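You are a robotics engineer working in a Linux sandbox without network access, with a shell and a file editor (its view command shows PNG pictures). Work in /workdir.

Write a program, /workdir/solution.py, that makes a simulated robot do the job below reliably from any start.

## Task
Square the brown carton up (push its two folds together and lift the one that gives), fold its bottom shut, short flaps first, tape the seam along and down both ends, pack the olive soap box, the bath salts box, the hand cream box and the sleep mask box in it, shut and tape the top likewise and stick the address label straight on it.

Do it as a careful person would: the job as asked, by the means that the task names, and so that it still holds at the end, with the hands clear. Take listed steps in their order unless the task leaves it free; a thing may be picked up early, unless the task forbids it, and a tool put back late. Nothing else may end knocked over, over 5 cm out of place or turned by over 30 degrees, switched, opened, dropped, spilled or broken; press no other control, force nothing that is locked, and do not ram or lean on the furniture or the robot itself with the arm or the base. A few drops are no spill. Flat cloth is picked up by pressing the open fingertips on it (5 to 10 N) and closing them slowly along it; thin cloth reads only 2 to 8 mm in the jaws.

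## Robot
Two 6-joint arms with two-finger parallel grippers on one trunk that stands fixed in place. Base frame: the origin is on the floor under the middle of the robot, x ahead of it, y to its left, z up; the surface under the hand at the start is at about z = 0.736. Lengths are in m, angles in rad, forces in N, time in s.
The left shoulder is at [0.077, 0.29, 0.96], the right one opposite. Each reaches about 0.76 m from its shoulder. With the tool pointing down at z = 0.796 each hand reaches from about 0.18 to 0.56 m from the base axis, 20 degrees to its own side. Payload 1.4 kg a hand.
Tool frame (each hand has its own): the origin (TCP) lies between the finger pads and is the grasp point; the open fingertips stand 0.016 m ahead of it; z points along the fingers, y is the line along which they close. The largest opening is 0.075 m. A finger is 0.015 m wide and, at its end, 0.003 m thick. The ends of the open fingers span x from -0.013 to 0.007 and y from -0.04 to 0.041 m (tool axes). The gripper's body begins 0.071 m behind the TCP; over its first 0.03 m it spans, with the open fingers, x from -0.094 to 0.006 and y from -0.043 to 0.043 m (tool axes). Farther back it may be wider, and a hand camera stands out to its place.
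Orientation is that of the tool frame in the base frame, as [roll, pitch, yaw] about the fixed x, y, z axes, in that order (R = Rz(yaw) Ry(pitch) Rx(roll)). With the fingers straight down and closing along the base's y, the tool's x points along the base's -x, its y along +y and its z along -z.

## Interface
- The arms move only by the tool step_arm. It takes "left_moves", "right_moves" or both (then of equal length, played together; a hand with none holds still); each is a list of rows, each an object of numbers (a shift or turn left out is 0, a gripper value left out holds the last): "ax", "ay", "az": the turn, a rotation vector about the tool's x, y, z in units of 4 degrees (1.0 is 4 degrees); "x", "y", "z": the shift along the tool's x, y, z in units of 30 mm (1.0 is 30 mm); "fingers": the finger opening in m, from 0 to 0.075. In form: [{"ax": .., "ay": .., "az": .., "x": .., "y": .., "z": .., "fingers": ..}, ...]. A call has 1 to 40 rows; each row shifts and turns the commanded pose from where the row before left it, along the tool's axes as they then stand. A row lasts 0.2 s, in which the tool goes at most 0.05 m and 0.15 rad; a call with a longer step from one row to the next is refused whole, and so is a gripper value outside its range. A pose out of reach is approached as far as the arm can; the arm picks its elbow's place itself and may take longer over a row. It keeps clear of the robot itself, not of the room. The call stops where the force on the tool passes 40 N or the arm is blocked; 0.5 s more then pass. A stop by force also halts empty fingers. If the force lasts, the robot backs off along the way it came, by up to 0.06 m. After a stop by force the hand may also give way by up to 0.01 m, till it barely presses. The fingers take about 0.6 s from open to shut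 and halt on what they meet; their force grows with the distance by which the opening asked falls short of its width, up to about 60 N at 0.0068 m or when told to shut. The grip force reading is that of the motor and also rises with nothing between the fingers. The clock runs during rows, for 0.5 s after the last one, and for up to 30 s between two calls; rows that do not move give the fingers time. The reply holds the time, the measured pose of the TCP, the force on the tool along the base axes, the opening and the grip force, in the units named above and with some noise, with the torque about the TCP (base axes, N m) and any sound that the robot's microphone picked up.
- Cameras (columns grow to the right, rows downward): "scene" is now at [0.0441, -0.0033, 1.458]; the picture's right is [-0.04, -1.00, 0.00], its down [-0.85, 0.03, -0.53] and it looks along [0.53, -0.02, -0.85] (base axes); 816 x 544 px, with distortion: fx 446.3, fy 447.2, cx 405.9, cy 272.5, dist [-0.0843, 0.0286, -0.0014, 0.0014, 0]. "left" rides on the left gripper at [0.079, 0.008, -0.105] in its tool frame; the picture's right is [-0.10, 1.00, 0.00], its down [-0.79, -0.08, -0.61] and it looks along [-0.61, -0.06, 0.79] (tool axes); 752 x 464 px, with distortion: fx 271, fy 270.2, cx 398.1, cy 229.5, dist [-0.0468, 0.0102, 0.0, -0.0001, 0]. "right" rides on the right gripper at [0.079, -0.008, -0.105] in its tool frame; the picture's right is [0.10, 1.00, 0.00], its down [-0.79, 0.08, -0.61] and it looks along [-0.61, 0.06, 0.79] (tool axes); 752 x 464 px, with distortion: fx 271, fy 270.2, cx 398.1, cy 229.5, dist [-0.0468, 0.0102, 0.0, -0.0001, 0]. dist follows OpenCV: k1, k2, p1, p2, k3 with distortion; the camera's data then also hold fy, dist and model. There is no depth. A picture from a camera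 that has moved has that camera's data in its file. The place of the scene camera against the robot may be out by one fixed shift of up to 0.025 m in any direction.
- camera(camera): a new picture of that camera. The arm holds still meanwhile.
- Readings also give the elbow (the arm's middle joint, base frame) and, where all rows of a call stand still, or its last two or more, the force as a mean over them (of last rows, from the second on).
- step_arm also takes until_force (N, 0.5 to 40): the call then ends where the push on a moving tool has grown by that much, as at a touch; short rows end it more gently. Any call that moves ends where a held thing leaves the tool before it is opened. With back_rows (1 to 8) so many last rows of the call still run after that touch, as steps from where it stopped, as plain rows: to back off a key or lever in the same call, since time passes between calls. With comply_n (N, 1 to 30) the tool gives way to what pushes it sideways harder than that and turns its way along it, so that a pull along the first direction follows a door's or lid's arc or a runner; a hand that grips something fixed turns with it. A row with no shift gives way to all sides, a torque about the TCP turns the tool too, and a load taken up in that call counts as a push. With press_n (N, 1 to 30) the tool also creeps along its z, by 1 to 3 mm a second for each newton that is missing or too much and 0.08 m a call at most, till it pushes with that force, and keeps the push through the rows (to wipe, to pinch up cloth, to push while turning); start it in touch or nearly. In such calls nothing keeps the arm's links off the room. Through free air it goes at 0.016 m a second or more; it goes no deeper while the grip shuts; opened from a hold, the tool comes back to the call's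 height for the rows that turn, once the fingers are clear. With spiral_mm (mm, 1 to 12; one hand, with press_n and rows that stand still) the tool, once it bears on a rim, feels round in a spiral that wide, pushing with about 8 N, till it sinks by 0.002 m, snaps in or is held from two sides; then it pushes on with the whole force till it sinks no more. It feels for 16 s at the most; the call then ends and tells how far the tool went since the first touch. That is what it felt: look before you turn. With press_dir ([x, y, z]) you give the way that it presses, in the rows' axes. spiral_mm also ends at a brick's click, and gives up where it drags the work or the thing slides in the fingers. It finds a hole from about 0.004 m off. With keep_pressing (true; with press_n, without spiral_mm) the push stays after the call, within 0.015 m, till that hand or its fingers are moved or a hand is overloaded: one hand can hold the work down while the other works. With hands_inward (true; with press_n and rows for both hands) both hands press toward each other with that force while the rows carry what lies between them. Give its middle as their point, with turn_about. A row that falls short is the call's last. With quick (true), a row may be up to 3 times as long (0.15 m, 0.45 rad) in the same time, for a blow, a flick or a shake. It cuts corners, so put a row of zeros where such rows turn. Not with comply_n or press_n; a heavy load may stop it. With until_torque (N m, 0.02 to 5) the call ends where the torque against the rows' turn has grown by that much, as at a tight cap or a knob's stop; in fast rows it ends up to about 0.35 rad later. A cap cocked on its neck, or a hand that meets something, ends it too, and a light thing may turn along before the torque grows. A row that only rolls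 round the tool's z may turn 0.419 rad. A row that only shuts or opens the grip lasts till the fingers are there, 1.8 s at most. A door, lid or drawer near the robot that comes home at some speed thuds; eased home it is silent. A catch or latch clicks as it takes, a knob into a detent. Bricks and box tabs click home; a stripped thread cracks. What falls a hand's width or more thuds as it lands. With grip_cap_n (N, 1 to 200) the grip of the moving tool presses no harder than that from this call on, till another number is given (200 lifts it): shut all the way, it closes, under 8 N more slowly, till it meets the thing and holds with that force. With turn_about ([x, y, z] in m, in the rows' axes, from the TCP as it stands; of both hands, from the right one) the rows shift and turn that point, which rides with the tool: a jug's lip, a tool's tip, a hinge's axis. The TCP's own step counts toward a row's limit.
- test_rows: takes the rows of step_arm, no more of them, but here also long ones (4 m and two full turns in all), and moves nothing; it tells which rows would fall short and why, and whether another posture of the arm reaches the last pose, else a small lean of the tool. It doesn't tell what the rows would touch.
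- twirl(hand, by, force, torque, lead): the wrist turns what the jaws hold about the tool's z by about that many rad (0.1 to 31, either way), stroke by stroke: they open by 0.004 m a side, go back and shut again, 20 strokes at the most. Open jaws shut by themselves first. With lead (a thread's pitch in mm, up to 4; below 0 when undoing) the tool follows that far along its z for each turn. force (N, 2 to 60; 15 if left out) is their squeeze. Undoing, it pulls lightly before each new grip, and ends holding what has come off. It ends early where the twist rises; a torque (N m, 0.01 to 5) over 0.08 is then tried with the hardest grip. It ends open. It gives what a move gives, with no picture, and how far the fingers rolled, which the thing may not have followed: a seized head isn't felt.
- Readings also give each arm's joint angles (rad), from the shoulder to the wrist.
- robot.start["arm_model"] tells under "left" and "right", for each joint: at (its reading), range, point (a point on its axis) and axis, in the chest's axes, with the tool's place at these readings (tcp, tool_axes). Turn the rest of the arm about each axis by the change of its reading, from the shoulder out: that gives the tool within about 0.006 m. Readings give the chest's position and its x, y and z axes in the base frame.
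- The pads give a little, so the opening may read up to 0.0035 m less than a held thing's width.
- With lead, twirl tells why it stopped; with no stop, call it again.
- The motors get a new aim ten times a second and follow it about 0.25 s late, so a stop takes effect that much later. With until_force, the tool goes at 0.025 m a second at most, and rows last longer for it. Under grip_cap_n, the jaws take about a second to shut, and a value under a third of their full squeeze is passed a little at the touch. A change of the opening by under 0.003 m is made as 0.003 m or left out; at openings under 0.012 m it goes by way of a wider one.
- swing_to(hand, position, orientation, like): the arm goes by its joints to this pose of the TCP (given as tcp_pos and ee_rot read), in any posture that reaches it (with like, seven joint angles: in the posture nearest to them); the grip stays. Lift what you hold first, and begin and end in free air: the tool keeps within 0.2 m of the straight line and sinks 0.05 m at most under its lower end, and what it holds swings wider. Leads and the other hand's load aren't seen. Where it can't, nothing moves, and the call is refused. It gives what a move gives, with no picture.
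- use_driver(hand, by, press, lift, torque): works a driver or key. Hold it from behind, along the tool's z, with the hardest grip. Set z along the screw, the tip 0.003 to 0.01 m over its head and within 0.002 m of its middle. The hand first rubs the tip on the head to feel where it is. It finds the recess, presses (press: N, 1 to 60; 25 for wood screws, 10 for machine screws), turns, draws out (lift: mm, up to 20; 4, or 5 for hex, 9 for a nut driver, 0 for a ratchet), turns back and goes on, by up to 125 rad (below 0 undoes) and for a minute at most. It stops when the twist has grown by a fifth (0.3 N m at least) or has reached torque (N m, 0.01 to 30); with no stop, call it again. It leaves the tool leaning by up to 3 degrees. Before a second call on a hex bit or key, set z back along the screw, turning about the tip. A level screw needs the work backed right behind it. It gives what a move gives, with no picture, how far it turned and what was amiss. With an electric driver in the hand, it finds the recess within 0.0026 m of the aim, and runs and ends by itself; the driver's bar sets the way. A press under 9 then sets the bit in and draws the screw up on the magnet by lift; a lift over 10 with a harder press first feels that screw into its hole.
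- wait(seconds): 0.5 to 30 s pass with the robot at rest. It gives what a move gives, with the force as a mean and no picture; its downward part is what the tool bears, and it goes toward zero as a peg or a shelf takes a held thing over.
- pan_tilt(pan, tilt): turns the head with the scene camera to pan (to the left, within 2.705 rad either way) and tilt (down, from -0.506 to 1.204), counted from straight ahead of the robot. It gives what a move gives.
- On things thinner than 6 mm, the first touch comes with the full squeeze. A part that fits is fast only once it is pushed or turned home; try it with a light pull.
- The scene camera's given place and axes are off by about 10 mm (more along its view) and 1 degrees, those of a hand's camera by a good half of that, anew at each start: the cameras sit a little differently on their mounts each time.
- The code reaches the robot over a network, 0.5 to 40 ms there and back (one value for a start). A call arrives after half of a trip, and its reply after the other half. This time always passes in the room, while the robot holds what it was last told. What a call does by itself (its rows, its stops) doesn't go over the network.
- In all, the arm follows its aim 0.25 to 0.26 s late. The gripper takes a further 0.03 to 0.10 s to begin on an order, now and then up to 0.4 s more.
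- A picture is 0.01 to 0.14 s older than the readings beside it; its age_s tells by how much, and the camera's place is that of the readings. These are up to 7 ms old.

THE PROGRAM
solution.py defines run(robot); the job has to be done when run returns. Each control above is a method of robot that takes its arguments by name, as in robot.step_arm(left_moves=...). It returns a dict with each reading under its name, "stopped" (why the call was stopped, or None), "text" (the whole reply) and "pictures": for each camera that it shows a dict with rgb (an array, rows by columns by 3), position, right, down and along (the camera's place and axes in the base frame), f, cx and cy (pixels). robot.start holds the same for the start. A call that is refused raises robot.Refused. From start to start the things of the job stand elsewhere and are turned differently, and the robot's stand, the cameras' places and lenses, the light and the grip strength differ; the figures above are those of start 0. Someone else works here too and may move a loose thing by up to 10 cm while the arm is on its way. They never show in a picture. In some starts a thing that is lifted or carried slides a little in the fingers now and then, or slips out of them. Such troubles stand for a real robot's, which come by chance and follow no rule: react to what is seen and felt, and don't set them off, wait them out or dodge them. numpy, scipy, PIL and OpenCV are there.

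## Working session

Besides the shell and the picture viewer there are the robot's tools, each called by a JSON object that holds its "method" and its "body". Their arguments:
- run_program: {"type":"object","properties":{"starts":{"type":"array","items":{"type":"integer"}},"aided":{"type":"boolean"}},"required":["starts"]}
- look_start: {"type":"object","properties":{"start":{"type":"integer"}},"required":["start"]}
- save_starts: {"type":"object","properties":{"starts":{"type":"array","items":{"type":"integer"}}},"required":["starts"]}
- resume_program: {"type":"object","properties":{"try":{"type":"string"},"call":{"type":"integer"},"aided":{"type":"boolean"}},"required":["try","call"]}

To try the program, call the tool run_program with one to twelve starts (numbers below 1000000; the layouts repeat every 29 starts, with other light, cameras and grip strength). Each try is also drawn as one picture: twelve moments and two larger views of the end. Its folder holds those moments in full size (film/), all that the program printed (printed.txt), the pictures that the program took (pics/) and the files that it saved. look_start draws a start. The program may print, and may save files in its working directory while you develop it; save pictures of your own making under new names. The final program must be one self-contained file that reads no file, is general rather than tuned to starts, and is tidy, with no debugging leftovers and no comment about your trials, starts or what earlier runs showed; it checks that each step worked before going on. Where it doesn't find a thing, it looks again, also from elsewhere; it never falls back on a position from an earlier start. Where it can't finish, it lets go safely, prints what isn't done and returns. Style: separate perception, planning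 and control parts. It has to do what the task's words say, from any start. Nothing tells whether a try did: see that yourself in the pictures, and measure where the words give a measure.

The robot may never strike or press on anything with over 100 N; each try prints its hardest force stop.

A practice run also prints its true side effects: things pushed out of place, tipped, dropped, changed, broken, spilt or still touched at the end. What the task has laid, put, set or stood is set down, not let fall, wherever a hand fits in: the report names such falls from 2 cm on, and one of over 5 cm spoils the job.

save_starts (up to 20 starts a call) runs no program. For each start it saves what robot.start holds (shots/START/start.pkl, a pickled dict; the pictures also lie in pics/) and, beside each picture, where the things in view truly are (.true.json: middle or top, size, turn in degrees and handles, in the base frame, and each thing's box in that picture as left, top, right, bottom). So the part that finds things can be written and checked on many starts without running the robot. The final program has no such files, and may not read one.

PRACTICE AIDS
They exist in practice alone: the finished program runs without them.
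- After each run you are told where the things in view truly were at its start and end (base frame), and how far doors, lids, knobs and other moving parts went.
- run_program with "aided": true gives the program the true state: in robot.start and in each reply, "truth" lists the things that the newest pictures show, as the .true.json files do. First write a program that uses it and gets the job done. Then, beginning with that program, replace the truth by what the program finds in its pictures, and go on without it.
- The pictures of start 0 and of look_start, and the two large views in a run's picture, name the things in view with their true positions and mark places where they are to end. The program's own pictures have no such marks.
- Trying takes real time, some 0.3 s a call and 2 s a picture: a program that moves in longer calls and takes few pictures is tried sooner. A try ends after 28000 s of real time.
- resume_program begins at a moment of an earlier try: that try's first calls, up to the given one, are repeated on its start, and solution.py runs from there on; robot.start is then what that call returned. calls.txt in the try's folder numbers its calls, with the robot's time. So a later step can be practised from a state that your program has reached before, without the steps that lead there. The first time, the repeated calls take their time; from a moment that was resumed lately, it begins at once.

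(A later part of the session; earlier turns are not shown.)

```bash
cd /workdir && cat src/00_base.py src/05_things.py
```

```text
"""Make up a flat carton, pack four boxes in it, tape it and label it, with two arms.

The parts, in order: geometry and the robot's model, control, perception, planning, the job.
Poses are (position, rotation matrix) in the base frame; lengths are in m and angles in rad.
"""
import itertools
from collections import Counter, namedtuple
from contextlib import suppress
from functools import partial

import cv2
import numpy as np
from scipy import ndimage
from scipy.optimize import least_squares
from scipy.spatial import ConvexHull
from scipy.spatial.distance import cdist
from scipy.spatial.transform import Rotation

# ======================================================================================
# Geometry
# ======================================================================================

rad, deg, norm = np.radians, np.degrees, np.linalg.norm
X, Y, UP = np.eye(3)


def vec(*values):
    return np.array(values, float)


def unit(v):
    return np.asarray(v, float) / norm(v)


def level(v):
    """The horizontal direction of a vector."""
    return unit([v[0], v[1], 0.0])


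def cross(a, b):
    return vec(a[1] * b[2] - a[2] * b[1], a[2] * b[0] - a[0] * b[2], a[0] * b[1] - a[1] * b[0])


def heading(v):
    return np.arctan2(v[1], v[0])


def wrap(angle, period=2 * np.pi):
    return (angle + period / 2) % period - period / 2


def rot_x(a):
    c, s = np.cos(a), np.sin(a)
    return np.array([[1, 0, 0], [0, c, -s], [0, s, c]])


def rot_y(a):
    c, s = np.cos(a), np.sin(a)
    return np.array([[c, 0, s], [0, 1, 0], [-s, 0, c]])


def rot_z(a):
    c, s = np.cos(a), np.sin(a)
    return np.array([[c, -s, 0], [s, c, 0], [0, 0, 1]])


def turn(v):
    """The rotation matrix of a rotation vector."""
    return cv2.Rodrigues(np.asarray(v, float))[0]


def turn_of(R):
    """The rotation vector of a rotation matrix."""
    return Rotation.from_matrix(R).as_rotvec()


def compose(a, b):
    return a[0] + a[1] @ b[0], a[1] @ b[1]


def invert(a):
    return -a[1].T @ a[0], a[1].T


def place(pose, points):
    """Points given in a pose's frame, in the outer frame."""
    return pose[0] + np.asarray(points, float) @ pose[1].T


def local(pose, points):
    """Points given in the outer frame, in a pose's frame."""
    return (np.asarray(points, float) - pose[0]) @ pose[1]


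def shifted(pose, by):
    return (pose[0] + by,) + pose[1:]


def above(pose, height):
    return pose[0] + height * UP, pose[1]


def backed(pose, distance):
    """A tool pose drawn back along the fingers."""
    return pose[0] - distance * pose[1][:, 2], pose[1]


def swung(pose, pivot, rotation):
    """The pose turned about a point by a rotation vector."""
    Q = turn(rotation)
    return pivot + Q @ (pose[0] - pivot), Q @ pose[1]


def pushing(pose, force):
    """A pose in which the tool also pushes with a force."""
    return pose[0], pose[1], np.asarray(force, float)


def push_of(pose):
    return pose[2] if len(pose) > 2 else np.zeros(3)


def blend(a, b, t):
    return a[0] + (b[0] - a[0]) * t, a[1] @ turn(turn_of(a[1].T @ b[1]) * t), push_of(a) + (push_of(b) - push_of(a)) * t


def apart(a, b):
    """Distance and angle between two poses."""
    return norm(a[0] - b[0]), np.arccos(np.clip((np.sum(a[1] * b[1]) - 1) / 2, -1, 1))


def search(ease, start, spread, enough=0.012, rounds=40, tries=3):
    """Numbers near `start` for which ease(numbers) is as large as can be, up to `enough`; and that ease.

    An evolution strategy that learns its spread, begun anew and wider if it ends short."""
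    start, spread = np.array(start, float), np.array(spread, float)
    count, rng = len(start), np.random.default_rng(0)
    weights = unit(np.log(count + 4.5) - np.log(np.arange(1, count + 5))) ** 2

    def rated(z):
        value = ease(start + z * spread)
        return min(value, enough) - 0.001 * z @ z / count, value, z

    best = rated(np.zeros(count))
    for attempt in range(tries):
        middle, covariance = rng.normal(0, attempt / 2, count), np.eye(count) * (1 + attempt)
        for done in range(rounds):
            if best[1] >= enough and (done > 5 or not best[2].any()):
                break
            brood = sorted(map(rated, rng.multivariate_normal(middle, covariance, 2 * len(weights))), key=lambda r: -r[0])
            best = max(best, brood[0], key=lambda r: r[0])
            steps = np.array([z for _, _, z in brood[:len(weights)]]) - middle
            middle, covariance = middle + weights @ steps, 0.8 * covariance + 0.2 * (steps.T * weights) @ steps
        if best[1] > enough / 3:
            break
    return start + best[2] * spread, best[1]


# ======================================================================================
# The robot's model
# ======================================================================================

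HANDS = ("left", "right")
SIDE = {"left": 1, "right": -1}
OTHER = {"left": "right", "right": "left"}
DOWN = np.diag([-1.0, 1.0, -1.0])
OPEN = 0.075
TIP = vec(0.0, 0.0, 0.016)                    # end of the fingers, tool frame
JOINT_MIN = vec(-2.58, -1.535, 0.035, -1.535, 0.035, -2.059)
JOINT_MAX = vec(2.58, 2.059, 3.054, 1.535, 3.106, 2.059)
UPPER_ARM, FOREARM, WRIST_LINK = 0.264, vec(0.245, 0.0, 0.06), 0.074
WRIST_TO_TCP = vec(0.044, 0.0, 0.1663)
STIFFNESS = vec(80.0, 80.0, 80.0, 10.0, 10.0, 10.0)   # of the motors, N m per rad
FLEX = vec(1.2, 1.2, 1.2, 9.0, 8.0, 8.0) * 1e-3   # sag that the motors miss, rad per N m of the arm's weight
GIVE = 0.5 * FLEX                                 # the same for loads on the tool


# Balls (x, y, z, radius) that cover one finger, from its inner face outward, and the rest of the hand.
FINGER_BALLS = np.array([(0.001, 0.001, 0.012, 0.004), (-0.004, 0.003, 0.002, 0.005)]
                        + [(x, 0.006, -0.012, 0.0065) for x in (-0.002, -0.018)]
                        + [(x, 0.01, -0.03, 0.0105) for x in (-0.006, -0.023, -0.04)]
                        + [(x, 0.018, -0.057, 0.0165) for x in (-0.011, -0.042, -0.073)])
HAND_BALLS = np.array([(x, y, -0.086, 0.017) for x in (-0.079, -0.056, -0.032, -0.009) for y in (-0.029, 0.0, 0.029)]
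                      + [(x, 0.0, -0.123, 0.01) for x in (0.0, 0.02, 0.04, 0.06)] + [(0.089, 0.0, -0.121, 0.02)]
                      + [(-0.044, 0.0, z, 0.031) for z in (-0.115, -0.14, -0.166)])
FOREARM_BALLS = np.array([(x, 0.0, 0.06, 0.038) for x in (0.245, 0.205, 0.165)]
                         + [(0.125, 0.0, 0.053, 0.04), (0.085, 0.0, 0.046, 0.046), (0.04, 0.0, 0.04, 0.055), (0.0, 0.0, 0.0, 0.05)])


# What a hand holds, in its tool frame: balls that cover it, its weight and where that acts, and its working point.
Load = namedtuple("Load", "balls weight centre point", defaults=(np.zeros((0, 4)), 0.0, TIP, TIP))


def hand_balls(width):
    finger = FINGER_BALLS + (0.0, width / 2, 0.0, 0.0)
    return np.vstack([finger, finger * (1, -1, 1, 1), HAND_BALLS])


class Arm:
    """The links of one arm, with its shoulder shifted from the nominal place."""

    def __init__(self, hand, shift=(0.0, 0.0, 0.0)):
        self.side = SIDE[hand]
        self.shoulder = vec(0.06, 0.3 * self.side, 0.96) + shift

    def chain(self, q):
        """Tool pose, and a point and the axis of each joint."""
        s = self.side
        R1 = rot_z(-s * q[0])
        p2 = self.shoulder + 0.02 * R1[:, 0]
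        p3 = p2 + R1 @ vec(np.sin(q[1]), 0, np.cos(q[1])) * UPPER_ARM
        p4 = p3 + R1 @ rot_y(q[1] + q[2] - np.pi / 2) @ FOREARM
        R4 = R1 @ rot_y(q[1] + q[2] + q[3] - np.pi)
        p5 = p4 - WRIST_LINK * R4[:, 2]
        R5 = R4 @ rot_x(s * (q[4] - np.pi / 2))
        R = R5 @ rot_z(s * q[5]) @ DOWN
        points = np.array([self.shoulder, p2, p3, p4, p5, p5])
        axes = np.array([-s * UP, R1[:, 1], R1[:, 1], R1[:, 1], s * R4[:, 0], s * R5[:, 2]])
        return (p5 + R @ WRIST_TO_TCP, R), points, axes

    def forward(self, q):
        return self.chain(q)[0]

    def inverse(self, pose):
        """Joint angles for a tool pose, and by how far the arm is too short (it is stretched then)."""
        s = self.side
        w = pose[0] - pose[1] @ WRIST_TO_TCP - self.shoulder
        yaw = heading(w)
        R = rot_z(-yaw) @ pose[1]
        pitch = np.arctan2(R[0, 2], R[2, 2])
        r = np.hypot(w[0], w[1]) - 0.02 - WRIST_LINK * np.sin(pitch)
        z = w[2] - WRIST_LINK * np.cos(pitch)
        fore, d = norm(FOREARM), max(np.hypot(r, z), 1e-6)
        c = (d * d + UPPER_ARM ** 2 - fore ** 2) / (2 * d * UPPER_ARM)
        q2 = np.arctan2(r, z) - np.arccos(min(max(c, -1), 1))
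        q3 = np.arctan2(r - UPPER_ARM * np.sin(q2), z - UPPER_ARM * np.cos(q2)) + np.arctan2(FOREARM[2], FOREARM[0]) - q2
        M = rot_y(pitch - np.pi).T @ R @ DOWN
        q = vec(-s * yaw, q2, q3 % (2 * np.pi), wrap(pitch - q2 - q3),
                np.pi / 2 + s * np.arctan2(-M[1, 2], M[2, 2]), s * np.arctan2(-M[0, 1], M[0, 0]))
        return q, d - UPPER_ARM - fore

    def joints(self, pose):
        return self.inverse(pose)[0]

    def jacobian(self, q, at):
        """How a point of the tool moves with each joint, 3 by 6."""
        pose, points, axes = self.chain(q)
        return cross(axes.T, (place(pose, at) - points).T)

    def balls(self, q, width, load=Load()):
        """Centres and radii of balls that cover the load, the fingers, the hand and the arm, in that order."""
        pose, points, axes = self.chain(q)
        p2, p3, p4, p5 = points[1:5]
        hand, wrist = np.vstack([load.balls, hand_balls(width)]), self.side * axes[4]
        forearm = (p3, rot_z(-self.side * q[0]) @ rot_y(q[1] + q[2] - np.pi / 2))
        centres = [place(pose, hand[:, :3]), p5 + 0.055 * wrist, p5 + 0.025 * wrist, (p4 + p5) / 2 + 0.03 * wrist,
                   place(forearm, FOREARM_BALLS[:, :3]), p3 + np.outer((0.2, 0.4, 0.6, 0.8), p2 - p3)]
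        return np.vstack(centres), np.r_[hand[:, 3], 0.037, 0.033, 0.033, FOREARM_BALLS[:, 3], [0.042] * 4]

    def gravity_torques(self, q):
        (_, R), points, axes = self.chain(q)
        p2, p3, p4, p5 = points[1:5]
        centres = np.array([p2, (p2 + p3) / 2, (p3 + p4) / 2, 0.3 * p4 + 0.7 * p5, p5 + 0.03 * R[:, 2], p5 + 0.085 * R[:, 2]])
        weights = 9.81 * vec(0.0, 1.24, 0.85, 0.46, 0.35, 0.51)
        arms = np.cumsum((weights[:, None] * centres)[::-1], 0)[::-1] - np.cumsum(weights[::-1])[::-1, None] * points
        return arms[:, 0] * axes[:, 1] - arms[:, 1] * axes[:, 0]


NOMINAL = {hand: Arm(hand) for hand in HANDS}


class TrueArm(Arm):
    """An arm as it really is: its joints are off from their readings and give under its weight."""

    def __init__(self, hand, shift=(0.0, 0.0, 0.0), offset=(0.0,) * 6):
        super().__init__(hand, shift)
        self.offset = np.array(offset)

    def from_reading(self, q):
        return q + self.offset + FLEX * self.gravity_torques(q)

    def to_reading(self, q):
        return q - self.offset - FLEX * self.gravity_torques(q)

    def strain(self, q, load, force):
        """How far the commands must lie beyond these joint angles to carry a load and push with a force."""
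        torques = self.jacobian(q, load.point).T @ force
        if load.weight:
            torques += load.weight * self.jacobian(q, load.centre)[2]
        return torques * (1 / STIFFNESS + GIVE)

    def margins(self, q, short):
        """How far each joint is from its limits and the arm from being stretched, in rad; below 0 is beyond."""
        return np.append(np.minimum(q - self.offset - JOINT_MIN, JOINT_MAX - q + self.offset), -12.0 * (short + 0.002))

    def slack(self, pose):
        return self.margins(*self.inverse(pose)).min()


def tool(yaw=0.0, pitch=0.0, roll=0.0):
    """Tool rotation from degrees: pitch 0 points down and 90 level, toward the heading yaw."""
    return rot_z(rad(yaw)) @ rot_y(-rad(pitch)) @ DOWN @ rot_z(rad(roll))


def pointing(z, y):
    """The tool rotation with the fingers along z that closes as nearly along y as it can."""
    z = unit(z)
    x = unit(cross(y, z))
    return np.column_stack([x, cross(z, x), z])


def holding(point, R, at=TIP):
    """The tool pose with rotation R that brings its own point `at` to a point."""
    return np.asarray(point, float) - R @ at, R


class Unfinished(Exception):
    """A step cannot be done; the text says why."""


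def found(thing, name):
    if thing is None:
        raise Unfinished("the %s is not to be seen" % name)
    return thing


# ======================================================================================
# The things' models
# ======================================================================================

LONG, SHORT, BOARD = 0.22, 0.16, 0.004        # the carton's inner length and width, its board
FLAP = 0.081
LONG_HINGE, SHORT_HINGE = 0.0505, 0.0465      # from the middle of the walls to the flaps' creases
INSET = 0.003                                 # of a flap's side from its wall's corner
NEAR, RIGHT, FAR, LEFT = range(4)             # the walls of the standing carton
ENDS, SIDES = (LEFT, RIGHT), (NEAR, FAR)
END_WALL, SIDE_WALL = dict(zip(HANDS, ENDS)), dict(zip(HANDS, SIDES))
UPPER, LOWER = range(2)
SQUARE = np.pi / 2
FLAT_HALF = vec((LONG + SHORT) / 2, LONG_HINGE + FLAP, 0.007)
END, TOP = LONG / 2 + BOARD, LONG_HINGE + BOARD / 2   # the outer faces of the shut carton, from its middle


class Carton:
    """Four hinged walls round the z axis, the long ones along x, with a flap at either end of each.

    `angle` is that of the near left corner. A flap is at 0 in line with its wall and at SQUARE when shut."""

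    def __init__(self, pose, angle=SQUARE, flaps=None):
        self.pose, self.angle, self._walls, self._panels = pose, angle, {}, None
        self.flaps = np.zeros((2, 4)) if flaps is None else np.array(flaps, float)

    def wall(self, wall):
        """A wall's frame: in the middle of its board, x along it, y inward and z along the carton's axis."""
        if wall not in self._walls:
            slant = vec(np.cos(self.angle), np.sin(self.angle), 0.0)
            middle = (-SHORT * slant, LONG * X, SHORT * slant, -LONG * X)[wall] / 2
            R = rot_z(np.pi * (wall // 2) + self.angle * (wall % 2))
            self._walls[wall] = compose(self.pose, (middle - BOARD / 2 * R[:, 1], R))
        return self._walls[wall]

    def flap(self, wall, end=UPPER, angle=None):
        """A flap's frame: in the middle of its crease, x along that, y inward and z to its free edge."""
        angle = self.flaps[end, wall] if angle is None else angle
        R = rot_y(np.pi * end)
        return compose(self.wall(wall), ((LONG_HINGE, SHORT_HINGE)[wall % 2] * R[:, 2], R @ rot_x(-angle)))

    def panels(self, but=()):
        """The walls, the upper flaps and the lower flaps, as boxes: pose and half sizes. `but` leaves out upper flaps."""
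        if not self._panels:
            halves = [vec((LONG, SHORT)[wall % 2] / 2, BOARD / 2, (LONG_HINGE, SHORT_HINGE)[wall % 2]) for wall in range(4)]
            self._panels = [(self.wall(wall), halves[wall]) for wall in range(4)] + [
                (backed(self.flap(wall, end), -FLAP / 2), vec(halves[wall][0] - INSET, BOARD / 2, FLAP / 2))
                for end in (UPPER, LOWER) for wall in range(4)]
        return [panel for index, panel in enumerate(self._panels) if index - 4 not in but]

    def bounds(self):
        """The box round it all."""
        points = local(self.pose, np.vstack([corners(panel) for panel in self.panels()]))
        return (place(self.pose, (points.max(0) + points.min(0)) / 2), self.pose[1]), np.ptp(points, axis=0) / 2

    def at(self, pose):
        return Carton(pose, self.angle, self.flaps)

    def moved(self, source, target):
        """The carton moved so that a frame that is fixed to it comes from one pose to another."""
        return self.at(compose(target, compose(invert(source), self.pose)))

    def folded(self, walls, degrees):
        """The carton with some upper flaps at other angles."""
        flaps = self.flaps.copy()
        flaps[UPPER, list(walls)] = rad(degrees)
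        return Carton(self.pose, self.angle, flaps)

    def inverted(self):
        """The same carton, described with its other end as the upper one."""
        return Carton((self.pose[0], self.pose[1] @ rot_x(np.pi)), np.pi - self.angle, self.flaps[::-1, [FAR, RIGHT, NEAR, LEFT]])


def lying(flat, angle):
    """The carton opened by an angle from flat, still on the same long wall."""
    return Carton(compose(flat, (vec(np.cos(angle) - 1, 0.0, np.sin(angle)) * SHORT / 2 + BOARD * UP, rot_x(SQUARE))), angle)


CORNERS = np.array(list(itertools.product((-1.0, 1.0), repeat=3)))
GOODS = ("olive soap box", "bath salts box", "hand cream box", "sleep mask box")
LABEL_HALF = vec(0.057, 0.038, 0.0)           # x along the label, from its free end to its feeder
FEEDER = (vec(0.026, 0.0, -0.0375), np.eye(3)), vec(0.059, 0.06, 0.0375)


def corners(box):
    return place(box[0], CORNERS * box[1])


def within_frame(pose, boxes):
    """Boxes given in a pose's frame, in the outer frame."""
    return [(compose(pose, own), half) for own, half in boxes]


def drum(x, y, radius, *heights):
    angles = np.linspace(0, 2 * np.pi, 16, endpoint=False)
    return np.array([(x + radius * np.cos(a), y + radius * np.sin(a), z) for z in heights for a in angles])


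# The tape gun: x from its handle to its roller, z along the roll's axis and up when it lies on its plate.
GUN_HEIGHT, GUN_WEIGHT = 0.029, 4.3
ROLL, ROLLER, GUN_CENTRE = vec(0.04, 0.01, 0.0), vec(0.141, -0.05, 0.0), vec(0.026, 0.0, -0.01)
HANDLE = (vec(-0.09, -0.018, 0.0), np.eye(3)), vec(0.063, 0.011, 0.015)
GUN_BOXES = [HANDLE, ((ROLL, np.eye(3)), vec(0.048, 0.048, 0.029)), ((vec(0.115, -0.035, 0.0), rot_z(-0.5)), vec(0.042, 0.018, 0.029))]
GUN_ROOM = (vec(0.0, -0.02, 0.0), np.eye(3)), vec(0.16, 0.085, GUN_HEIGHT)
GUN_BALLS = np.array([(x, -0.018, 0.0, 0.018) for x in (-0.14, -0.115, -0.09, -0.04)]
                     + [(0.04 + 0.028 * np.cos(a), 0.01 + 0.028 * np.sin(a), 0.0, 0.029) for a in np.arange(6) * np.pi / 3]
                     + [(x, y, z, 0.015) for x, y in ((0.141, -0.05), (0.11, -0.033)) for z in (-0.014, 0.014)])
GUN_FEET = drum(0.03, 0.0, 0.05, 0.0)[::4]
GUN_PARTS = [corners(HANDLE), drum(0.04, 0.01, 0.0527, -0.024, 0.024), drum(0.04, 0.01, 0.036, 0.024)]
```

```bash
cd /workdir && cat src/60_moves.py
```

```text
# ======================================================================================
# Planning: the manoeuvres
# ======================================================================================
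# In this part the angles of hands, flaps and the gun are in degrees, and forces in N.

FLAT_BALLS = filling(FLAT_HALF + 0.002, 0.025)
CARTON_BALLS, HANGING_BALLS = filling((0.122, 0.092, 0.0), 0.03), filling((0.15, 0.085, LONG_HINGE + FLAP), 0.03)
FEET = CORNERS[::2] * (0.1, 0.07, 0.0)


def slanting(frame, along, across=0.0, roll=0.0):
    """The tool rotation that points down, leaning toward a frame's x and y; unrolled, it closes along that y."""
    return frame[1] @ rot_x(rad(across)) @ tool(0, along, roll)


def touching(frame, point, R, force=(0.0, 0.0, 0.0), at=TIP):
    """The tool pose that brings the fingertips to a point of a frame, and pushes with a force in its axes."""
    return pushing(holding(place(frame, point), R, at), frame[1] @ force)


def spot(do, height, *yaws):
    """A level pose between the arms, for the carton."""
    return vec(do.choose(0.3, 0.42, 0.62), do.choose(-0.32, -0.16, 0.0), height), rot_z(rad(do.choose(*yaws)))


def load_of(grip, balls, weight, centre=(0.0, 0.0, 0.0), point=None):
    """The load of a hand whose pose is `grip` in the frame of the thing that it holds."""
    return Load(np.column_stack([local(grip, balls[:, :3]), balls[:, 3]]), weight, local(grip, centre), TIP if point is None else local(grip, point))


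def slide(do, box, way, sense=None):
    """Slide the carton through some poses under two fingertips on its top. Its box is given as pose and top corner."""
    pose, (length, width, height) = box
    points = {hand: vec(-SIDE[hand] * do.choose(0.2, 0.65, 0.85) * length, do.choose(-0.7, 0.0, 0.7) * width, height) for hand in HANDS}
    R = {hand: tool(do.choose(-110, -15 - 45 * SIDE[hand], 80), do.choose(0, 20, 50), do.choose(-90, 0, 90)) for hand in HANDS}

    def tips(pose, lift, force):
        return {hand: touching(pose, points[hand] + lift * UP, R[hand], -force * UP) for hand in HANDS}

    do.among([box])
    do.travel(0.0, **tips(pose, 0.025, 0))
    pose = do.see(sense, pose) if sense else pose
    for where in [(pose, 0, 0), (pose, 0, 5)] + [(pose, 0, 5) for pose in way] + [(way[-1], 0, 0), (way[-1], 0.03, 0)]:
        do.among([(where[0], box[1])])
        do.move(0.012, **tips(*where))


# ---- Squaring the carton up

def shift_flat(do, flat):
    """Slide the flat carton to where it can be opened."""
    goal = spot(do, flat[0][2], -120, -90, -60)
    bulge = vec(do.choose(-0.1, 0.0, 0.1), do.choose(-0.1, 0.0, 0.1), 0.0)
    way = [shifted(blend(flat, goal, t)[:2], 4 * t * (1 - t) * bulge) for t in np.linspace(0, 1, 6)[1:]]
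    for pose in way:
        do.fit_in(pose, FLAT_BALLS, FEET * 0.6)
    slide(do, (flat, FLAT_HALF * (1, 1, 1.6)), way, "flat")
    do.ahead(open_up, goal)
    return goal


def open_up(do, flat, rise=0.012, drop=0.005):
    """Push the flat carton's folds together and lift the right one until the walls stand; gives it as it then lies.

    It gives only if both pushes meet the seams of its folds. So each hand leans, and rests on its idle finger: the right on
    the carton, with the other finger lower by `drop`, and the left on the table, with the other higher by `rise`."""
    across = {hand: do.choose(-10, 0, 35) for hand in HANDS}
    leans = {"left": [do.choose(22, 25, 32)] * 3 + [32], "right": [deg(drop / 0.022 / np.cos(rad(across["right"])))] + [do.choose(18, 20, 30)] * 3}
    opening = {"left": rise / np.sin(rad(leans["left"][0])) / np.cos(rad(across["left"])) - 0.003, "right": 0.022}
    offset = dict.fromkeys(HANDS, np.zeros(3))

    def tip(hand, x, z, force=(0, 0, 0), angle=0.0):
        R = slanting(flat, SIDE[hand] * np.interp(angle, (0, 7, 40, 75), leans[hand]), across[hand], -90)
        return shifted(touching(flat, (x, 0.0, z), R, force, TIP - opening[hand] / 2 * Y), offset[hand])

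    def lift(angle, radius, force):
        x, _, z = vec((LONG - SHORT) / 2, 0.0, BOARD) + rot_y(-rad(angle)) @ (radius, 0.0, -0.008 * angle / 88)
        push = -force * unit((x + FLAT_HALF[0], 0.0, z - rise))
        do.among(lying(flat, rad(angle)).panels()[LEFT::4] if angle > 70 else [])
        do.move(0.008, left=tip("left", -0.192, rise, (-push[0], 0, -2 - force / 20), angle), right=tip("right", x, z, push, angle))
        return x, z

    def slack():
        lags = do.see("lags", dict.fromkeys(HANDS, np.zeros(3)))
        return (lags["right"] - lags["left"]) @ flat[1][:, 0]

    do.among([(above(flat, BOARD), vec(*FLAT_HALF[:2], BOARD))])
    do.fit_in(flat, np.zeros((1, 4)), [(-0.225, -0.02, 0.0), (0.19, -0.02, 0.0)])
    do.travel(opening["left"], left=tip("left", -0.2, 0.045))
    do.travel(0.034, right=tip("right", 0.19, 0.04))
    flat = do.see("flat", flat)
    do.move(0.015, settle=HANDS, left=tip("left", -0.2, 0.025), right=tip("right", 0.19, 0.02))
    do.move(0.006, left=tip("left", -0.2, rise, (0, 0, -2)), right=tip("right", 0.19, BOARD, (0, 0, -3.5)))
    do.grip(right=opening["right"])
    offset = do.see("lags", offset)
    offset = {**offset, "right": offset["right"] + flat[1][:, 0] * ((offset["left"] - offset["right"]) @ flat[1][:, 0])}
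    flat = shifted(flat, -0.008 * flat[1][:, 0])
    do.move(0.004, left=tip("left", -0.192, rise, (0, 0, -3)), right=tip("right", 0.189, BOARD, (-2, 0, -3)))
    do.move(0.004, left=tip("left", -0.192, rise, (10, 0, -3)), right=tip("right", 0.19, BOARD, (-10, 0, -2)))
    lift(7, SHORT, 10)
    before = slack()
    for stage in ((7, SHORT, 22), (15, SHORT, 22), (28, SHORT, 10)):
        lift(*stage)
    if slack() > before + 0.005:
        lift(2, SHORT, 10)
        do.move(0.008, left=[tip("left", -0.192, rise), tip("left", -0.21, 0.045)], right=[tip("right", 0.19, BOARD), tip("right", 0.2, 0.04)])
        return None
    for stage in ((40, 0.159, 4), (60, 0.158, 3), (75, 0.15, 2), (90, 0.148, 1.5)):
        x, z = lift(*stage)
    do.among([])
    do.move(0.012, right=[tip("right", x + 0.02, z + 0.02, angle=90), tip("right", x + 0.125, z + 0.02, angle=90)])
    do.move(0.02, left=[tip("left", -0.205, 0.02, angle=90), tip("left", -0.215, 0.1, angle=90)])
    do.rest("right")
    carton = do.see("lying", lying(flat, rad(26)))
    do.ahead(lift_and_shear, carton, {hand: flap_grip(do, hand) for hand in HANDS})
    return carton


def flap_grip(do, hand):
    """A hand's pose in the frame of the short flap that it holds by the free edge."""
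    along = do.choose(-0.045, -0.03, 0.03) if hand == "left" else do.choose(-0.035, 0.0, 0.03)
    return vec(along, 0.0, FLAP - 0.022), tool(0, do.choose(-30, 0, 30), 180 * (hand == "left"))


def lift_and_shear(do, carton, grips):
    """Lift the lying carton by its short flaps, and shear it past square so that it will stay nearly square."""
    flap = carton.flap(LEFT)
    first = compose(flap, (grips["left"][0], rot_x(rad(do.choose(38, 47, 52))) @ grips["left"][1]))
    do.among(carton.panels())
    do.travel(0.05, left=shifted(first, 0.025 * flap[1][:, 2] + 0.005 * UP))
    do.among(carton.panels(but=[LEFT]))
    do.move(0.015, settle=["left"], left=first)
    do.grip(left=0.028)
    do.among([])
    do.move(0.01, {"left": 0.0}, left=shifted(first, 0.04 * UP - 0.005 * flap[1][:, 2]))
    do.take("left", BOARD)

    middle = vec(do.choose(0.4, 0.46, 0.52), do.choose(-0.12, 0.0, 0.08), carton.wall(NEAR)[0][2] + do.choose(0.24, 0.27, 0.34))
    aloft = middle, rot_z(rad(do.choose(-20, 0, 20))) @ rot_y(-rad(do.choose(40, 55, 65))) @ rot_z(-SQUARE)
    held = Carton(aloft, rad(do.choose(38, 50, 65))).flap(LEFT)
    hanging = Carton(aloft, rad(62)).folded([LEFT], -17)
    lifted = compose(above(first, 0.22), invert(grips["left"]))
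    for t in (0.6, 1.0):
        hanging = hanging.moved(hanging.flap(LEFT), blend(lifted, held, t))
        do.fit_in(hanging.pose, HANGING_BALLS)
    do.move(0.02, settle=["left"], left=[above(first, 0.22), compose(held, grips["left"])])
    hanging = do.see("hanging", hanging)

    second = compose(hanging.flap(RIGHT), grips["right"])
    do.among(hanging.panels())
    do.travel(0.06, right=backed(second, 0.055))
    do.move(0.015, settle=["right"], right=second)
    do.take("right", BOARD)
    do.among([])
    for angle in (70, 100, 134, 88):
        do.move(0.015, **{hand: compose(Carton(aloft, rad(angle)).flap(END_WALL[hand]), grips[hand]) for hand in HANDS})


def on_flap(carton, hand, angle, along, R, force, opening=0.0, radius=0.055):
    """The pose in which a hand pushes its short flap shut with its outer fingertip."""
    outer = -np.sign(R[:, 1] @ carton.wall(END_WALL[hand])[1][:, 1]) * opening / 2
    return touching(carton.flap(END_WALL[hand], UPPER, rad(angle)), (along, -BOARD / 2, radius), R, force * Y, TIP + outer * Y)


def stand_and_lock(do, height, grips):
    """Stand the carton on its lower flaps, and tuck the upper short flaps between the long ones, which keeps it square."""
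    carton = Carton(spot(do, height + LONG_HINGE + FLAP, -110, -88, -65)).folded(ENDS, (do.choose(-55, -35, -10), do.choose(-40, -15, 0)))
    do.fit_in(carton.pose, CARTON_BALLS, FEET)
    for step, lift, settle in ((0.02, 0.06, ()), (0.02, 0.02, HANDS), (0.008, -0.003, ())):
        do.move(step, settle=settle, **{hand: above(compose(carton.flap(END_WALL[hand]), grips[hand]), lift) for hand in HANDS})
    carton = Carton(do.see("standing", carton).pose, SQUARE, carton.flaps)
    do.among(carton.panels(but=ENDS))
    do.move(0.012, right=[compose(carton.flap(RIGHT, UPPER, rad(angle)), grips["right"]) for angle in (0, 12, 25)])
    along = {hand: place(grips[hand], TIP)[0] for hand in HANDS}
    across = {hand: do.choose(0, 25, 40) for hand in HANDS}
    for angle, opening, lean, radius, force in ((35, 0.02, 20, 0.042, 1), (50, 0.045, 10, 0.045, 2), (70, 0.05, -5, 0.05, 3), (85, 0.05, -25, 0.05, 3)):
        right = slanting(carton.pose, lean, across["right"] * (angle - 25) / 60, -90)
        do.move(0.008, {"right": opening}, right=on_flap(carton, "right", angle, along["right"], right, force, opening, radius))
    left = slanting(carton.pose, do.choose(20, 30, 50), across["left"], -90)
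    do.move(0.008, {"left": 0.035}, left=[on_flap(carton, "left", angle, along["left"], left, 2, 0.035) for angle in np.linspace(-15, 80, 6)])
    for angle, force in ((100, 4), (75, 0), (50, 0), (25, 0)):
        do.move(0.012, dict.fromkeys(HANDS, 0.0), left=on_flap(carton, "left", angle, along["left"], left, force),
                right=on_flap(carton, "right", angle, along["right"], right, force))
    return carton.folded(ENDS, 50)


def stand_up(do, carton):
    grips = {hand: flap_grip(do, hand) for hand in HANDS}
    lift_and_shear(do, carton, grips)
    carton = stand_and_lock(do, carton.wall(NEAR)[0][2] - BOARD / 2, grips)
    do.ahead(fold_flaps, carton)
    return carton


# ---- Folding

def fold_short_flaps(do, carton, deepest):
    """Bend the short flaps in beyond level, so that they stay nearly level."""
    R = {hand: slanting(carton.pose, SIDE[hand] * do.choose(28, 35, 55), do.choose(-15, 0, 30), 90 - 90 * SIDE[hand]) for hand in HANDS}
    first = deg(carton.flaps[UPPER, list(ENDS)].min()) - 22

    def tips(angles, force):
        return {hand: [on_flap(carton, hand, angle, 0.02, R[hand], force) for angle in angles] for hand in HANDS}

    do.among(carton.panels())
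    do.travel(0.0, **{hand: way[0] for hand, way in tips([first], 0).items()})
    do.among(carton.panels(but=ENDS))
    do.move(0.012, hold=6, **tips(np.linspace(first + 20, deepest, 7), 4))
    do.move(0.02, **tips(np.linspace(deepest - 15, 40, 4), 0))
    return carton.folded(ENDS, 80)


def long_flap_grip(carton, hand, tilt, angle, force=0.0):
    """The pose in which a hand holds its long flap by the corner at its own end of the carton."""
    grip = vec(-0.1, 0.0, 0.07), tool(0, 90 - tilt, 90 - 90 * SIDE[hand])
    return pushing(compose(carton.flap(SIDE_WALL[hand], UPPER, rad(angle)), grip), -force * UP)


def fold_flaps(do, carton, deepest=135):
    """Fold the upper flaps, the short ones first. The left hand ends holding the near flap, which stands half open."""
    carton = fold_short_flaps(do, carton, deepest)
    tilt = {"left": do.choose(10, 25, 45), "right": do.choose(25, 45, 65)}

    def grip(hand, angle, force=0.0):
        return long_flap_grip(carton, hand, tilt[hand], angle, force)

    def seize(hand, twist):
        angle = deg(carton.flaps[UPPER, SIDE_WALL[hand]])
        R = grip(hand, angle + twist)[1]
        do.travel(0.04, **{hand: (backed(grip(hand, angle), 0.05)[0], R)})
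        do.among(carton.panels(but=ENDS + (SIDE_WALL[hand],)))
        do.move(0.015, **{hand: (grip(hand, angle)[0], R)})
        do.take(hand, BOARD)
        do.move(0.02, **{hand: [grip(hand, angle, 2) for angle in np.linspace(angle + 10, 45, 3)]})

    carton = do.see("standing", carton)
    do.among(carton.panels())
    R = slanting(carton.pose, -do.choose(22, 30, 38), do.choose(-10, 0, 25))
    do.travel(right=touching(carton.pose, (-0.05, 0.03, SHORT_HINGE + 0.05), R))
    do.among(carton.panels(but=ENDS))
    do.move(0.012, right=touching(carton.pose, (-0.05, 0.03, SHORT_HINGE - 0.02), R, -3 * UP))
    seize("left", do.choose(-15, 0, 20))
    do.move(0.02, right=touching(carton.pose, (-0.02, 0.035, SHORT_HINGE + 0.1), R))
    carton = do.see("standing", carton.folded([NEAR], 45))
    do.among(carton.panels())
    seize("right", do.choose(0, 15, 25))
    do.among([])
    do.move(0.02, hold=8, **{hand: [grip(hand, angle, 3) for angle in (62, 80)] for hand in HANDS})
    do.move(0.02, **{hand: [grip(hand, angle) for angle in (62, 42)] for hand in HANDS})
    do.release("right", 0.03)
    do.move(0.02, right=backed(grip("right", 42), 0.06))
    return carton.folded(SIDES, 42), tilt["left"]


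def fold(do, carton, gun, deepest):
    """Fold the upper flaps, and draw the carton to where it can be taped."""
    carton, tilt = fold_flaps(do, carton, deepest)
    do.among(carton.panels())
    do.rest("right")
    do.among([])
    goal = spot(do, carton.pose[0][2], -80, -55, -30)
    way = [carton.at(blend(carton.pose, goal, t)[:2]) for t in np.linspace(0, 1, 4)]
    for carton in way[1:]:
        do.fit_in(carton.pose, CARTON_BALLS, FEET)
    grips = [long_flap_grip(carton, "left", tilt, 42) for carton in way]
    do.move(0.015, left=[above(grip, 0.004) for grip in grips] + grips[-1:])
    do.release("left", 0.03)
    do.move(0.02, left=backed(grips[-1], 0.05))
    do.ahead(tape, carton, gun)
    return carton


# ---- Taping

def take_gun(do, gun, grip, around=()):
    do.among(within_frame(gun, GUN_BOXES) + list(around))
    do.travel(0.06, right=above(compose(gun, grip), 0.07))
    gun = do.see("gun", gun)
    do.among(within_frame(gun, GUN_BOXES) + list(around))
    do.move(0.015, settle=["right"], right=[above(compose(gun, grip), 0.06), compose(gun, grip)])
    do.take("right", 2 * HANDLE[1][1], load_of(grip, GUN_BALLS, GUN_WEIGHT, GUN_CENTRE, ROLLER))
    do.among(around)
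    return gun


def lay_gun(do, gun, grip, around=()):
    do.move(0.012, right=compose(gun, grip))
    do.release("right", 0.035)
    do.among(within_frame(gun, GUN_BOXES) + list(around))
    do.move(0.025, right=above(compose(gun, grip), 0.07))


def move_gun(do, gun, goal):
    """Lay the gun in another pose near by."""
    grip = vec(-0.075, HANDLE[0][0][1], -0.003), tool(0, do.choose(-5, 5, 40))
    gun, lift = take_gun(do, gun, grip), do.choose(0.01, 0.015, 0.1)
    do.move(0.012, right=[above(compose(blend(gun, goal, t), grip), lift) for t in (0.0, 0.5, 1.0)])
    lay_gun(do, goal, grip)
    return goal


def taping_grip(do):
    """The right hand's pose on the gun for taping; the wrist reaches it only if the gun lies well turned to the left."""
    return vec(-0.06, HANDLE[0][0][1], -0.003), tool(180, do.choose(-20, 0, 25))


def clear_gun(do, gun, flat):
    """Lay the gun farther from the flat carton's right fold."""
    goal = gun[0] + (do.choose(-0.1, 0.0, 0.1), do.choose(-0.15, -0.06, 0.0), 0.0), rot_z(rad(do.choose(-30, 0, 30))) @ gun[1]
    beside_fold = compose(flat, (vec(FLAT_HALF[0], 0.04, 0.0), np.eye(3))), vec(0.06, 0.06, 1.0)
    do.fit_in(goal, GUN_BALLS, GUN_FEET)
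    do.mind((box_gaps(stacked([beside_fold]), place(goal, GUN_BALLS[:, :3])) - GUN_BALLS[:, 3]).min())
    return move_gun(do, gun, goal)


def turn_gun(do, gun):
    """Lay the gun so that it can be taken for taping."""
    goal = vec(do.choose(0.35, 0.47, 0.62), do.choose(-0.7, -0.53, -0.42), gun[0][2]), rot_z(rad(do.choose(10, 40, 80)))
    do.fit_in(goal, GUN_BALLS, GUN_FEET)
    move_gun(do, gun, goal)
    do.ahead(take_gun, goal, taping_grip(do))
    return goal


def tape(do, carton, gun):
    """Press the long flaps shut and tape up the right end, along the seam and down the left end, where the blade cuts."""
    grip, wall, top = taping_grip(do), END + 0.0125, TOP + 0.0125

    def roller(x, z, elevation, force=(0.0, 0.0, 0.0)):
        pose = holding((x, 0.0, z), rot_y(rad(elevation)) @ rot_x(SQUARE), ROLLER)
        return pushing(compose(compose(carton.pose, pose), grip), carton.pose[1] @ force)

    def roll(*where, **left):
        do.move(0.008, steer=["right"], right=roller(*where), **left)

    rising, falling = do.choose(100, 108, 114), do.choose(34, 40, 43)
    gun = take_gun(do, gun, grip, carton.panels())
    do.move(0.025, right=above(compose(gun, grip), 0.08))
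    do.travel(right=roller(wall + 0.035, 0.01, rising))
    grip = do.see("gun_grip", grip)
    do.take("right", 2 * HANDLE[1][1], load_of(grip, GUN_BALLS, GUN_WEIGHT, GUN_CENTRE, ROLLER))

    press = partial(touching, carton.pose, R=slanting(carton.pose, do.choose(35, 45, 60)))
    do.travel(OPEN, left=press((-0.075, 0.0, TOP + 0.08)))
    do.among(carton.panels(but=ENDS + SIDES))
    do.move(0.012, left=press((-0.075, 0.0, TOP + 0.04), force=(0, 0, -5)))
    do.move(0.012, {"left": 0.035}, left=press((-0.075, 0.0, TOP), force=(0, 0, -12)))
    carton = do.see("standing", carton.folded(ENDS + SIDES, 90))
    do.among(carton.panels())

    do.move(0.015, settle=["right"], right=roller(wall + 0.012, -0.003, rising))
    roll(wall, -0.003, rising, -5 * X, left=press((-0.075, 0.0, TOP), force=(3, 0, -12)))
    roll(wall, 0.022, rising, -5 * X)
    roll(wall, 0.042, rising, -4 * X)
    roll(wall, top + 0.004, 104, left=press((-0.075, 0.0, TOP), force=(0, 0, -12)))
    roll(0.097, top + 0.004, 100)
    roll(0.097, top, 98, -7 * UP)
    roll(0.06, top, 90, -7 * UP)

    do.move(0.025, left=press((-0.115, 0.0, TOP + 0.05)))
    R = carton.pose[1] @ tool(do.choose(-90, -35, 20), do.choose(20, 50, 62), do.choose(-100, -25, 50))
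    steady = partial(touching, carton.pose, (do.choose(-0.09, -0.06, 0.05), do.choose(0.05, 0.06, 0.066), TOP), R)
    do.travel(0.0, left=above(backed(steady(), 0.03), 0.01))
    for x in (0.02, -0.03, -0.07):
        roll(x, top, 80 + 200 * x, -7 * UP)
    do.move(0.012, left=[steady(), steady((0, 0, -12))])
    roll(-0.102, top, 62, -6 * UP)
    roll(-0.104, top + 0.002, 62)
    roll(-wall - 0.006, top + 0.002, 55)
    roll(-wall - 0.006, 0.04, falling)
    for z, elevation in ((0.04, falling), (0.018, falling), (-0.003, falling), (-0.003, 52), (-0.003, 62)):
        roll(-wall, z, elevation, 4.5 * X, left=steady((-3, 0, -12)))
    roll(-wall - 0.03, -0.003, 60, left=steady((0, 0, -10)))
    do.move(0.02, left=[steady(), above(backed(steady(), 0.03), 0.01)])
    do.rest("left")
    do.travel(right=above(compose(gun, grip), 0.05))
    lay_gun(do, gun, grip, carton.panels())
    return carton


# ---- Carrying the carton

def carry(do, way, spins):
    """Pinch the carton's end walls between the closed fingertips, and lead the point between them through level or rolled poses."""
    R = {hand: slanting((None, np.eye(3)), SIDE[hand] * do.choose(35, 50, 66), do.choose(*spins), do.choose(-105, -90, -75)) for hand in HANDS}

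    def tips(pose, gap, force, down=0.0):
        return {hand: touching(pose, -SIDE[hand] * (END + gap) * X, pose[1] @ R[hand], SIDE[hand] * force * X - down * pose[1][2]) for hand in HANDS}

    do.travel(0.0, **tips(way[0], 0.025, 0))
    do.move(0.01, **tips(way[0], 0, 0))
    do.move(0.01, **tips(way[0], 0, 11))
    do.among([])
    for pose in way[1:-1]:
        do.move(0.015, **tips(pose, 0, 11, -0.5))
    for gap, force, down in ((0, 11, 1.5), (0, 0, 0), (0.025, 0, 0)):
        do.move(0.01, **tips(way[-1], gap, force, down))


def roll_over(do, carton, height, lifts):
    """Roll the carton a quarter turn away from the robot, at these heights over the table."""
    start = place(carton.pose, -0.012 * UP), rot_z(heading(carton.pose[1][:, 0]))
    goal = spot(do, height, -115, -88, -60)
    way = [compose(blend((vec(*start[0][:2], height), start[1]), goal, t), (lift * UP, rot_x(-rad(angle))))
           for t, angle, lift in zip((0.4, 1, 1, 1), (10, 45, 80, 88), lifts)]
    do.among(carton.panels())
    carry(do, [start] + way, (35, 65, 95))
    carton = carton.moved(start, compose(goal, (lifts[-1] * UP, rot_x(-SQUARE))))
    do.fit_in(above(goal, 0.03), CARTON_BALLS, FEET)
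    do.fit_in((place(carton.pose, -0.045 * UP), goal[1]), CARTON_BALLS, [(0.0, 0.05, 0.0)])
    return carton


def lay_down(do, carton, height):
    carton = roll_over(do, carton, height, (0.15, 0.155, 0.11, 0.084))
    do.ahead(roll_over, carton, height, (0.11, 0.118, 0.09, 0.0645))
    return carton


def set_upright(do, carton, height):
    carton = roll_over(do, carton, height, (0.11, 0.118, 0.09, 0.0645)).inverted()
    do.ahead(try_packing, carton)
    return carton


def shift_shut(do, carton, following):
    """Slide the carton, whose upper end is shut, to where a manoeuvre can follow."""
    goal = spot(do, carton.pose[0][2], -115, -80, -35)
    way = [blend(carton.pose, goal, t)[:2] for t in (1 / 3, 2 / 3, 1)]
    for pose in way:
        do.fit_in(pose, CARTON_BALLS, FEET)
    slide(do, (carton.pose, vec(END, SHORT / 2 + BOARD, TOP)), way)
    do.ahead(following, carton.at(goal))
    return carton.at(goal)


def shift_open(do, carton, following):
    """Carry the open carton to where a manoeuvre can follow."""
    start = above(carton.pose, 0.01)
    goal = spot(do, start[0][2], -115, -80, -35)
    do.among(carton.panels())
    way = [blend(start, goal, t)[:2] for t in np.linspace(0, 1, 4)]
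    carry(do, [start] + [above(pose, 0.01) for pose in way] + [goal], (-10, 30, 80))
    for pose in way[1:]:
        do.fit_in(above(pose, -0.01), CARTON_BALLS, FEET)
    carton = carton.at(above(goal, -0.01))
    do.ahead(following, carton)
    return carton


# ---- Packing

QUARTERS = ((-1, 1), (1, 1), (-1, -1), (1, -1))
GENTLE = 14


def box_grip(do, half, *leans):
    """A hand's pose on one of the goods, which it holds across its width."""
    return holding((do.choose(-1, 0, 1) * (half[0] - 0.016), 0.0, max(half[2] - 0.024, 0.006 - half[2])), tool(0, do.choose(*leans)))


def pick_box(do, hand, name, box, grip, around):
    (pose, half), askew = box, compose((np.zeros(3), rot_x(rad(do.choose(-12, 0, 12)))), grip)
    do.among([box] + around)
    do.travel(min(2 * half[1] + 0.024, OPEN), **{hand: above(compose(pose, askew), 0.06)})
    pose = do.see("box", pose, name)
    do.among([(pose, half)] + around)
    do.move(0.02, settle=[hand], **{hand: above(compose(pose, askew), 0.035)})
    do.move(0.012, **{hand: compose(pose, askew)})
    do.take(hand, 2 * half[1], load_of(grip, filling(half, 0.012), 1.0), GENTLE)
    do.among(around)
    do.move(0.02, **{hand: above(compose(pose, askew), 0.05)})


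def put_box(do, hand, box, grip, entry, around):
    """Bring a box down from a height to its place, and let go of it."""
    pose = compose(box[0], compose((0.006 * UP, rot_x(rad(do.choose(-24, 0, 24)))), grip))
    over = swung(above(pose, entry), pose[0], rad([do.choose(-12, 0, 12), do.choose(-12, 0, 12), 0.0]))
    over = over[0], turn(rad([do.choose(-25, 0, 25), do.choose(-25, 0, 25), 0.0])) @ over[1]
    do.among(around)
    do.travel(**{hand: over})
    do.move(0.02, settle=[hand], **{hand: blend(pose, over, 0.02 / entry)})
    do.move(0.008, **{hand: pose})
    do.release(hand, 0.011)
    do.move(0.02, **{hand: over})


def put_in(do, hand, half, grip, carton, quarter, packed):
    """Set a box down in a quarter of the carton."""
    least, most = half[:2] + (0.004, 0.009), vec(LONG, SHORT) / 2 - half[:2] - (0.008, 0.011)
    middle = (least + (most - least) * (do.choose(0, 0.3, 1), do.choose(0, 0.3, 1))) * quarter
    box = compose(carton.pose, (vec(*middle, half[2] - SHORT_HINGE + BOARD / 2), rot_z(np.pi * (quarter[0] > 0)))), half
    put_box(do, hand, box, grip, 0.19, carton.panels() + packed)
    return box


def try_packing(do, carton):
    """A rehearsal of packing, with a box of the largest kind."""
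    half = vec(0.04, 0.025, 0.016)
    for quarter in QUARTERS:
        do.take("right", 2 * half[1])
        put_in(do, "right", half, box_grip(do, half, -30, -18, 10), carton, quarter, [])


def pack(do, name, box, carton, quarter, packed):
    grip = box_grip(do, box[1], -30, -18, 10)
    pick_box(do, "right", name, box, grip, carton.panels())
    return put_in(do, "right", box[1], grip, carton, quarter, packed)


def pass_on(do, name, box, carton, quarter, packed, hand, yaw):
    """Lay a box where the right hand can take it for packing."""
    (middle, _), half = box
    grip = box_grip(do, half, -30, 0, 45)
    goal = vec(do.choose(0.26, 0.4, 0.6), do.choose(-0.12, 0.02, 0.15), middle[2]), rot_z(rad(yaw + do.choose(-70, 0, 70)))
    do.fit_in(goal, filling(half + 0.005, 0.012), CORNERS[::2] * half)
    pick_box(do, hand, name, box, grip, carton.panels())
    put_box(do, hand, (goal, half), grip, 0.06, carton.panels())
    do.ahead(pack, name, (goal, half), carton, quarter, packed)
    return goal, half


# ---- Labelling

def stick_label(do, carton, label):
    """Peel the label off its feeder by its free end, lay it on the near half of the top, and dab it down."""
    yaw, pitch, aside = do.choose(-25, 0, 25), do.choose(52, 65, 75), do.choose(-0.015, 0.0, 0.015)

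    def pinch(frame, x, z, pitch):
        return compose(frame, holding((x, aside, z), tool(yaw, pitch, 90)))

    do.among(carton.panels() + within_frame(label, [FEEDER]))
    do.travel(0.036, left=pinch(label, -0.075, 0.002, pitch))
    label = do.see("label", label)
    do.move(0.012, settle=["left"], left=[pinch(label, -0.07, -0.003, pitch), pinch(label, -0.039, -0.003, pitch)])
    do.take("left", 0.0)
    do.move(0.008, left=[pinch(label, -0.044, 0.017, pitch), pinch(label, -0.059, 0.057, pitch)])
    do.move(0.015, left=pinch(label, -0.099, 0.137, pitch))
    do.take("left", 0.0, Load(np.array([(0.0, 0.0, 0.075, 0.05)])))

    goal, pitch = compose(carton.pose, (vec(0.0, -0.037, TOP), np.eye(3))), do.choose(52, 60, 66)
    R = slanting(goal, -do.choose(5, 25, 45), 0, 180)

    def dab(x, z, force=0.0):
        return touching(goal, (x, 0.0, z), R, -force * UP)

    do.travel(left=pinch(goal, -0.013, 0.11, pitch))
    do.take("left", 0.0)
    do.travel(0.045, right=dab(0.12, 0.05))
    do.move(0.01, left=[pinch(goal, x, z, pitch) for x, z in ((-0.013, 0.062), (-0.029, 0.04), (-0.038, 0.012))])
    do.move(0.015, right=[pose for x in (0.04, 0.015) for pose in (dab(x, 0.015), dab(x, 0), dab(x, 0, 7), dab(x, 0.015))][:-1])
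    do.release("left", 0.014)
    do.move(0.01, left=[pinch(goal, -0.075, 0.018, pitch), pinch(goal, -0.13, 0.06, pitch)])
    do.rest("left")
    do.move(0.015, right=[dab(0.015, 0.012)] + [pose for x in (-0.01, -0.03, -0.05) for pose in (dab(x, 0.012), dab(x, 0), dab(x, 0, 7), dab(x, 0.012))])
    return goal
```

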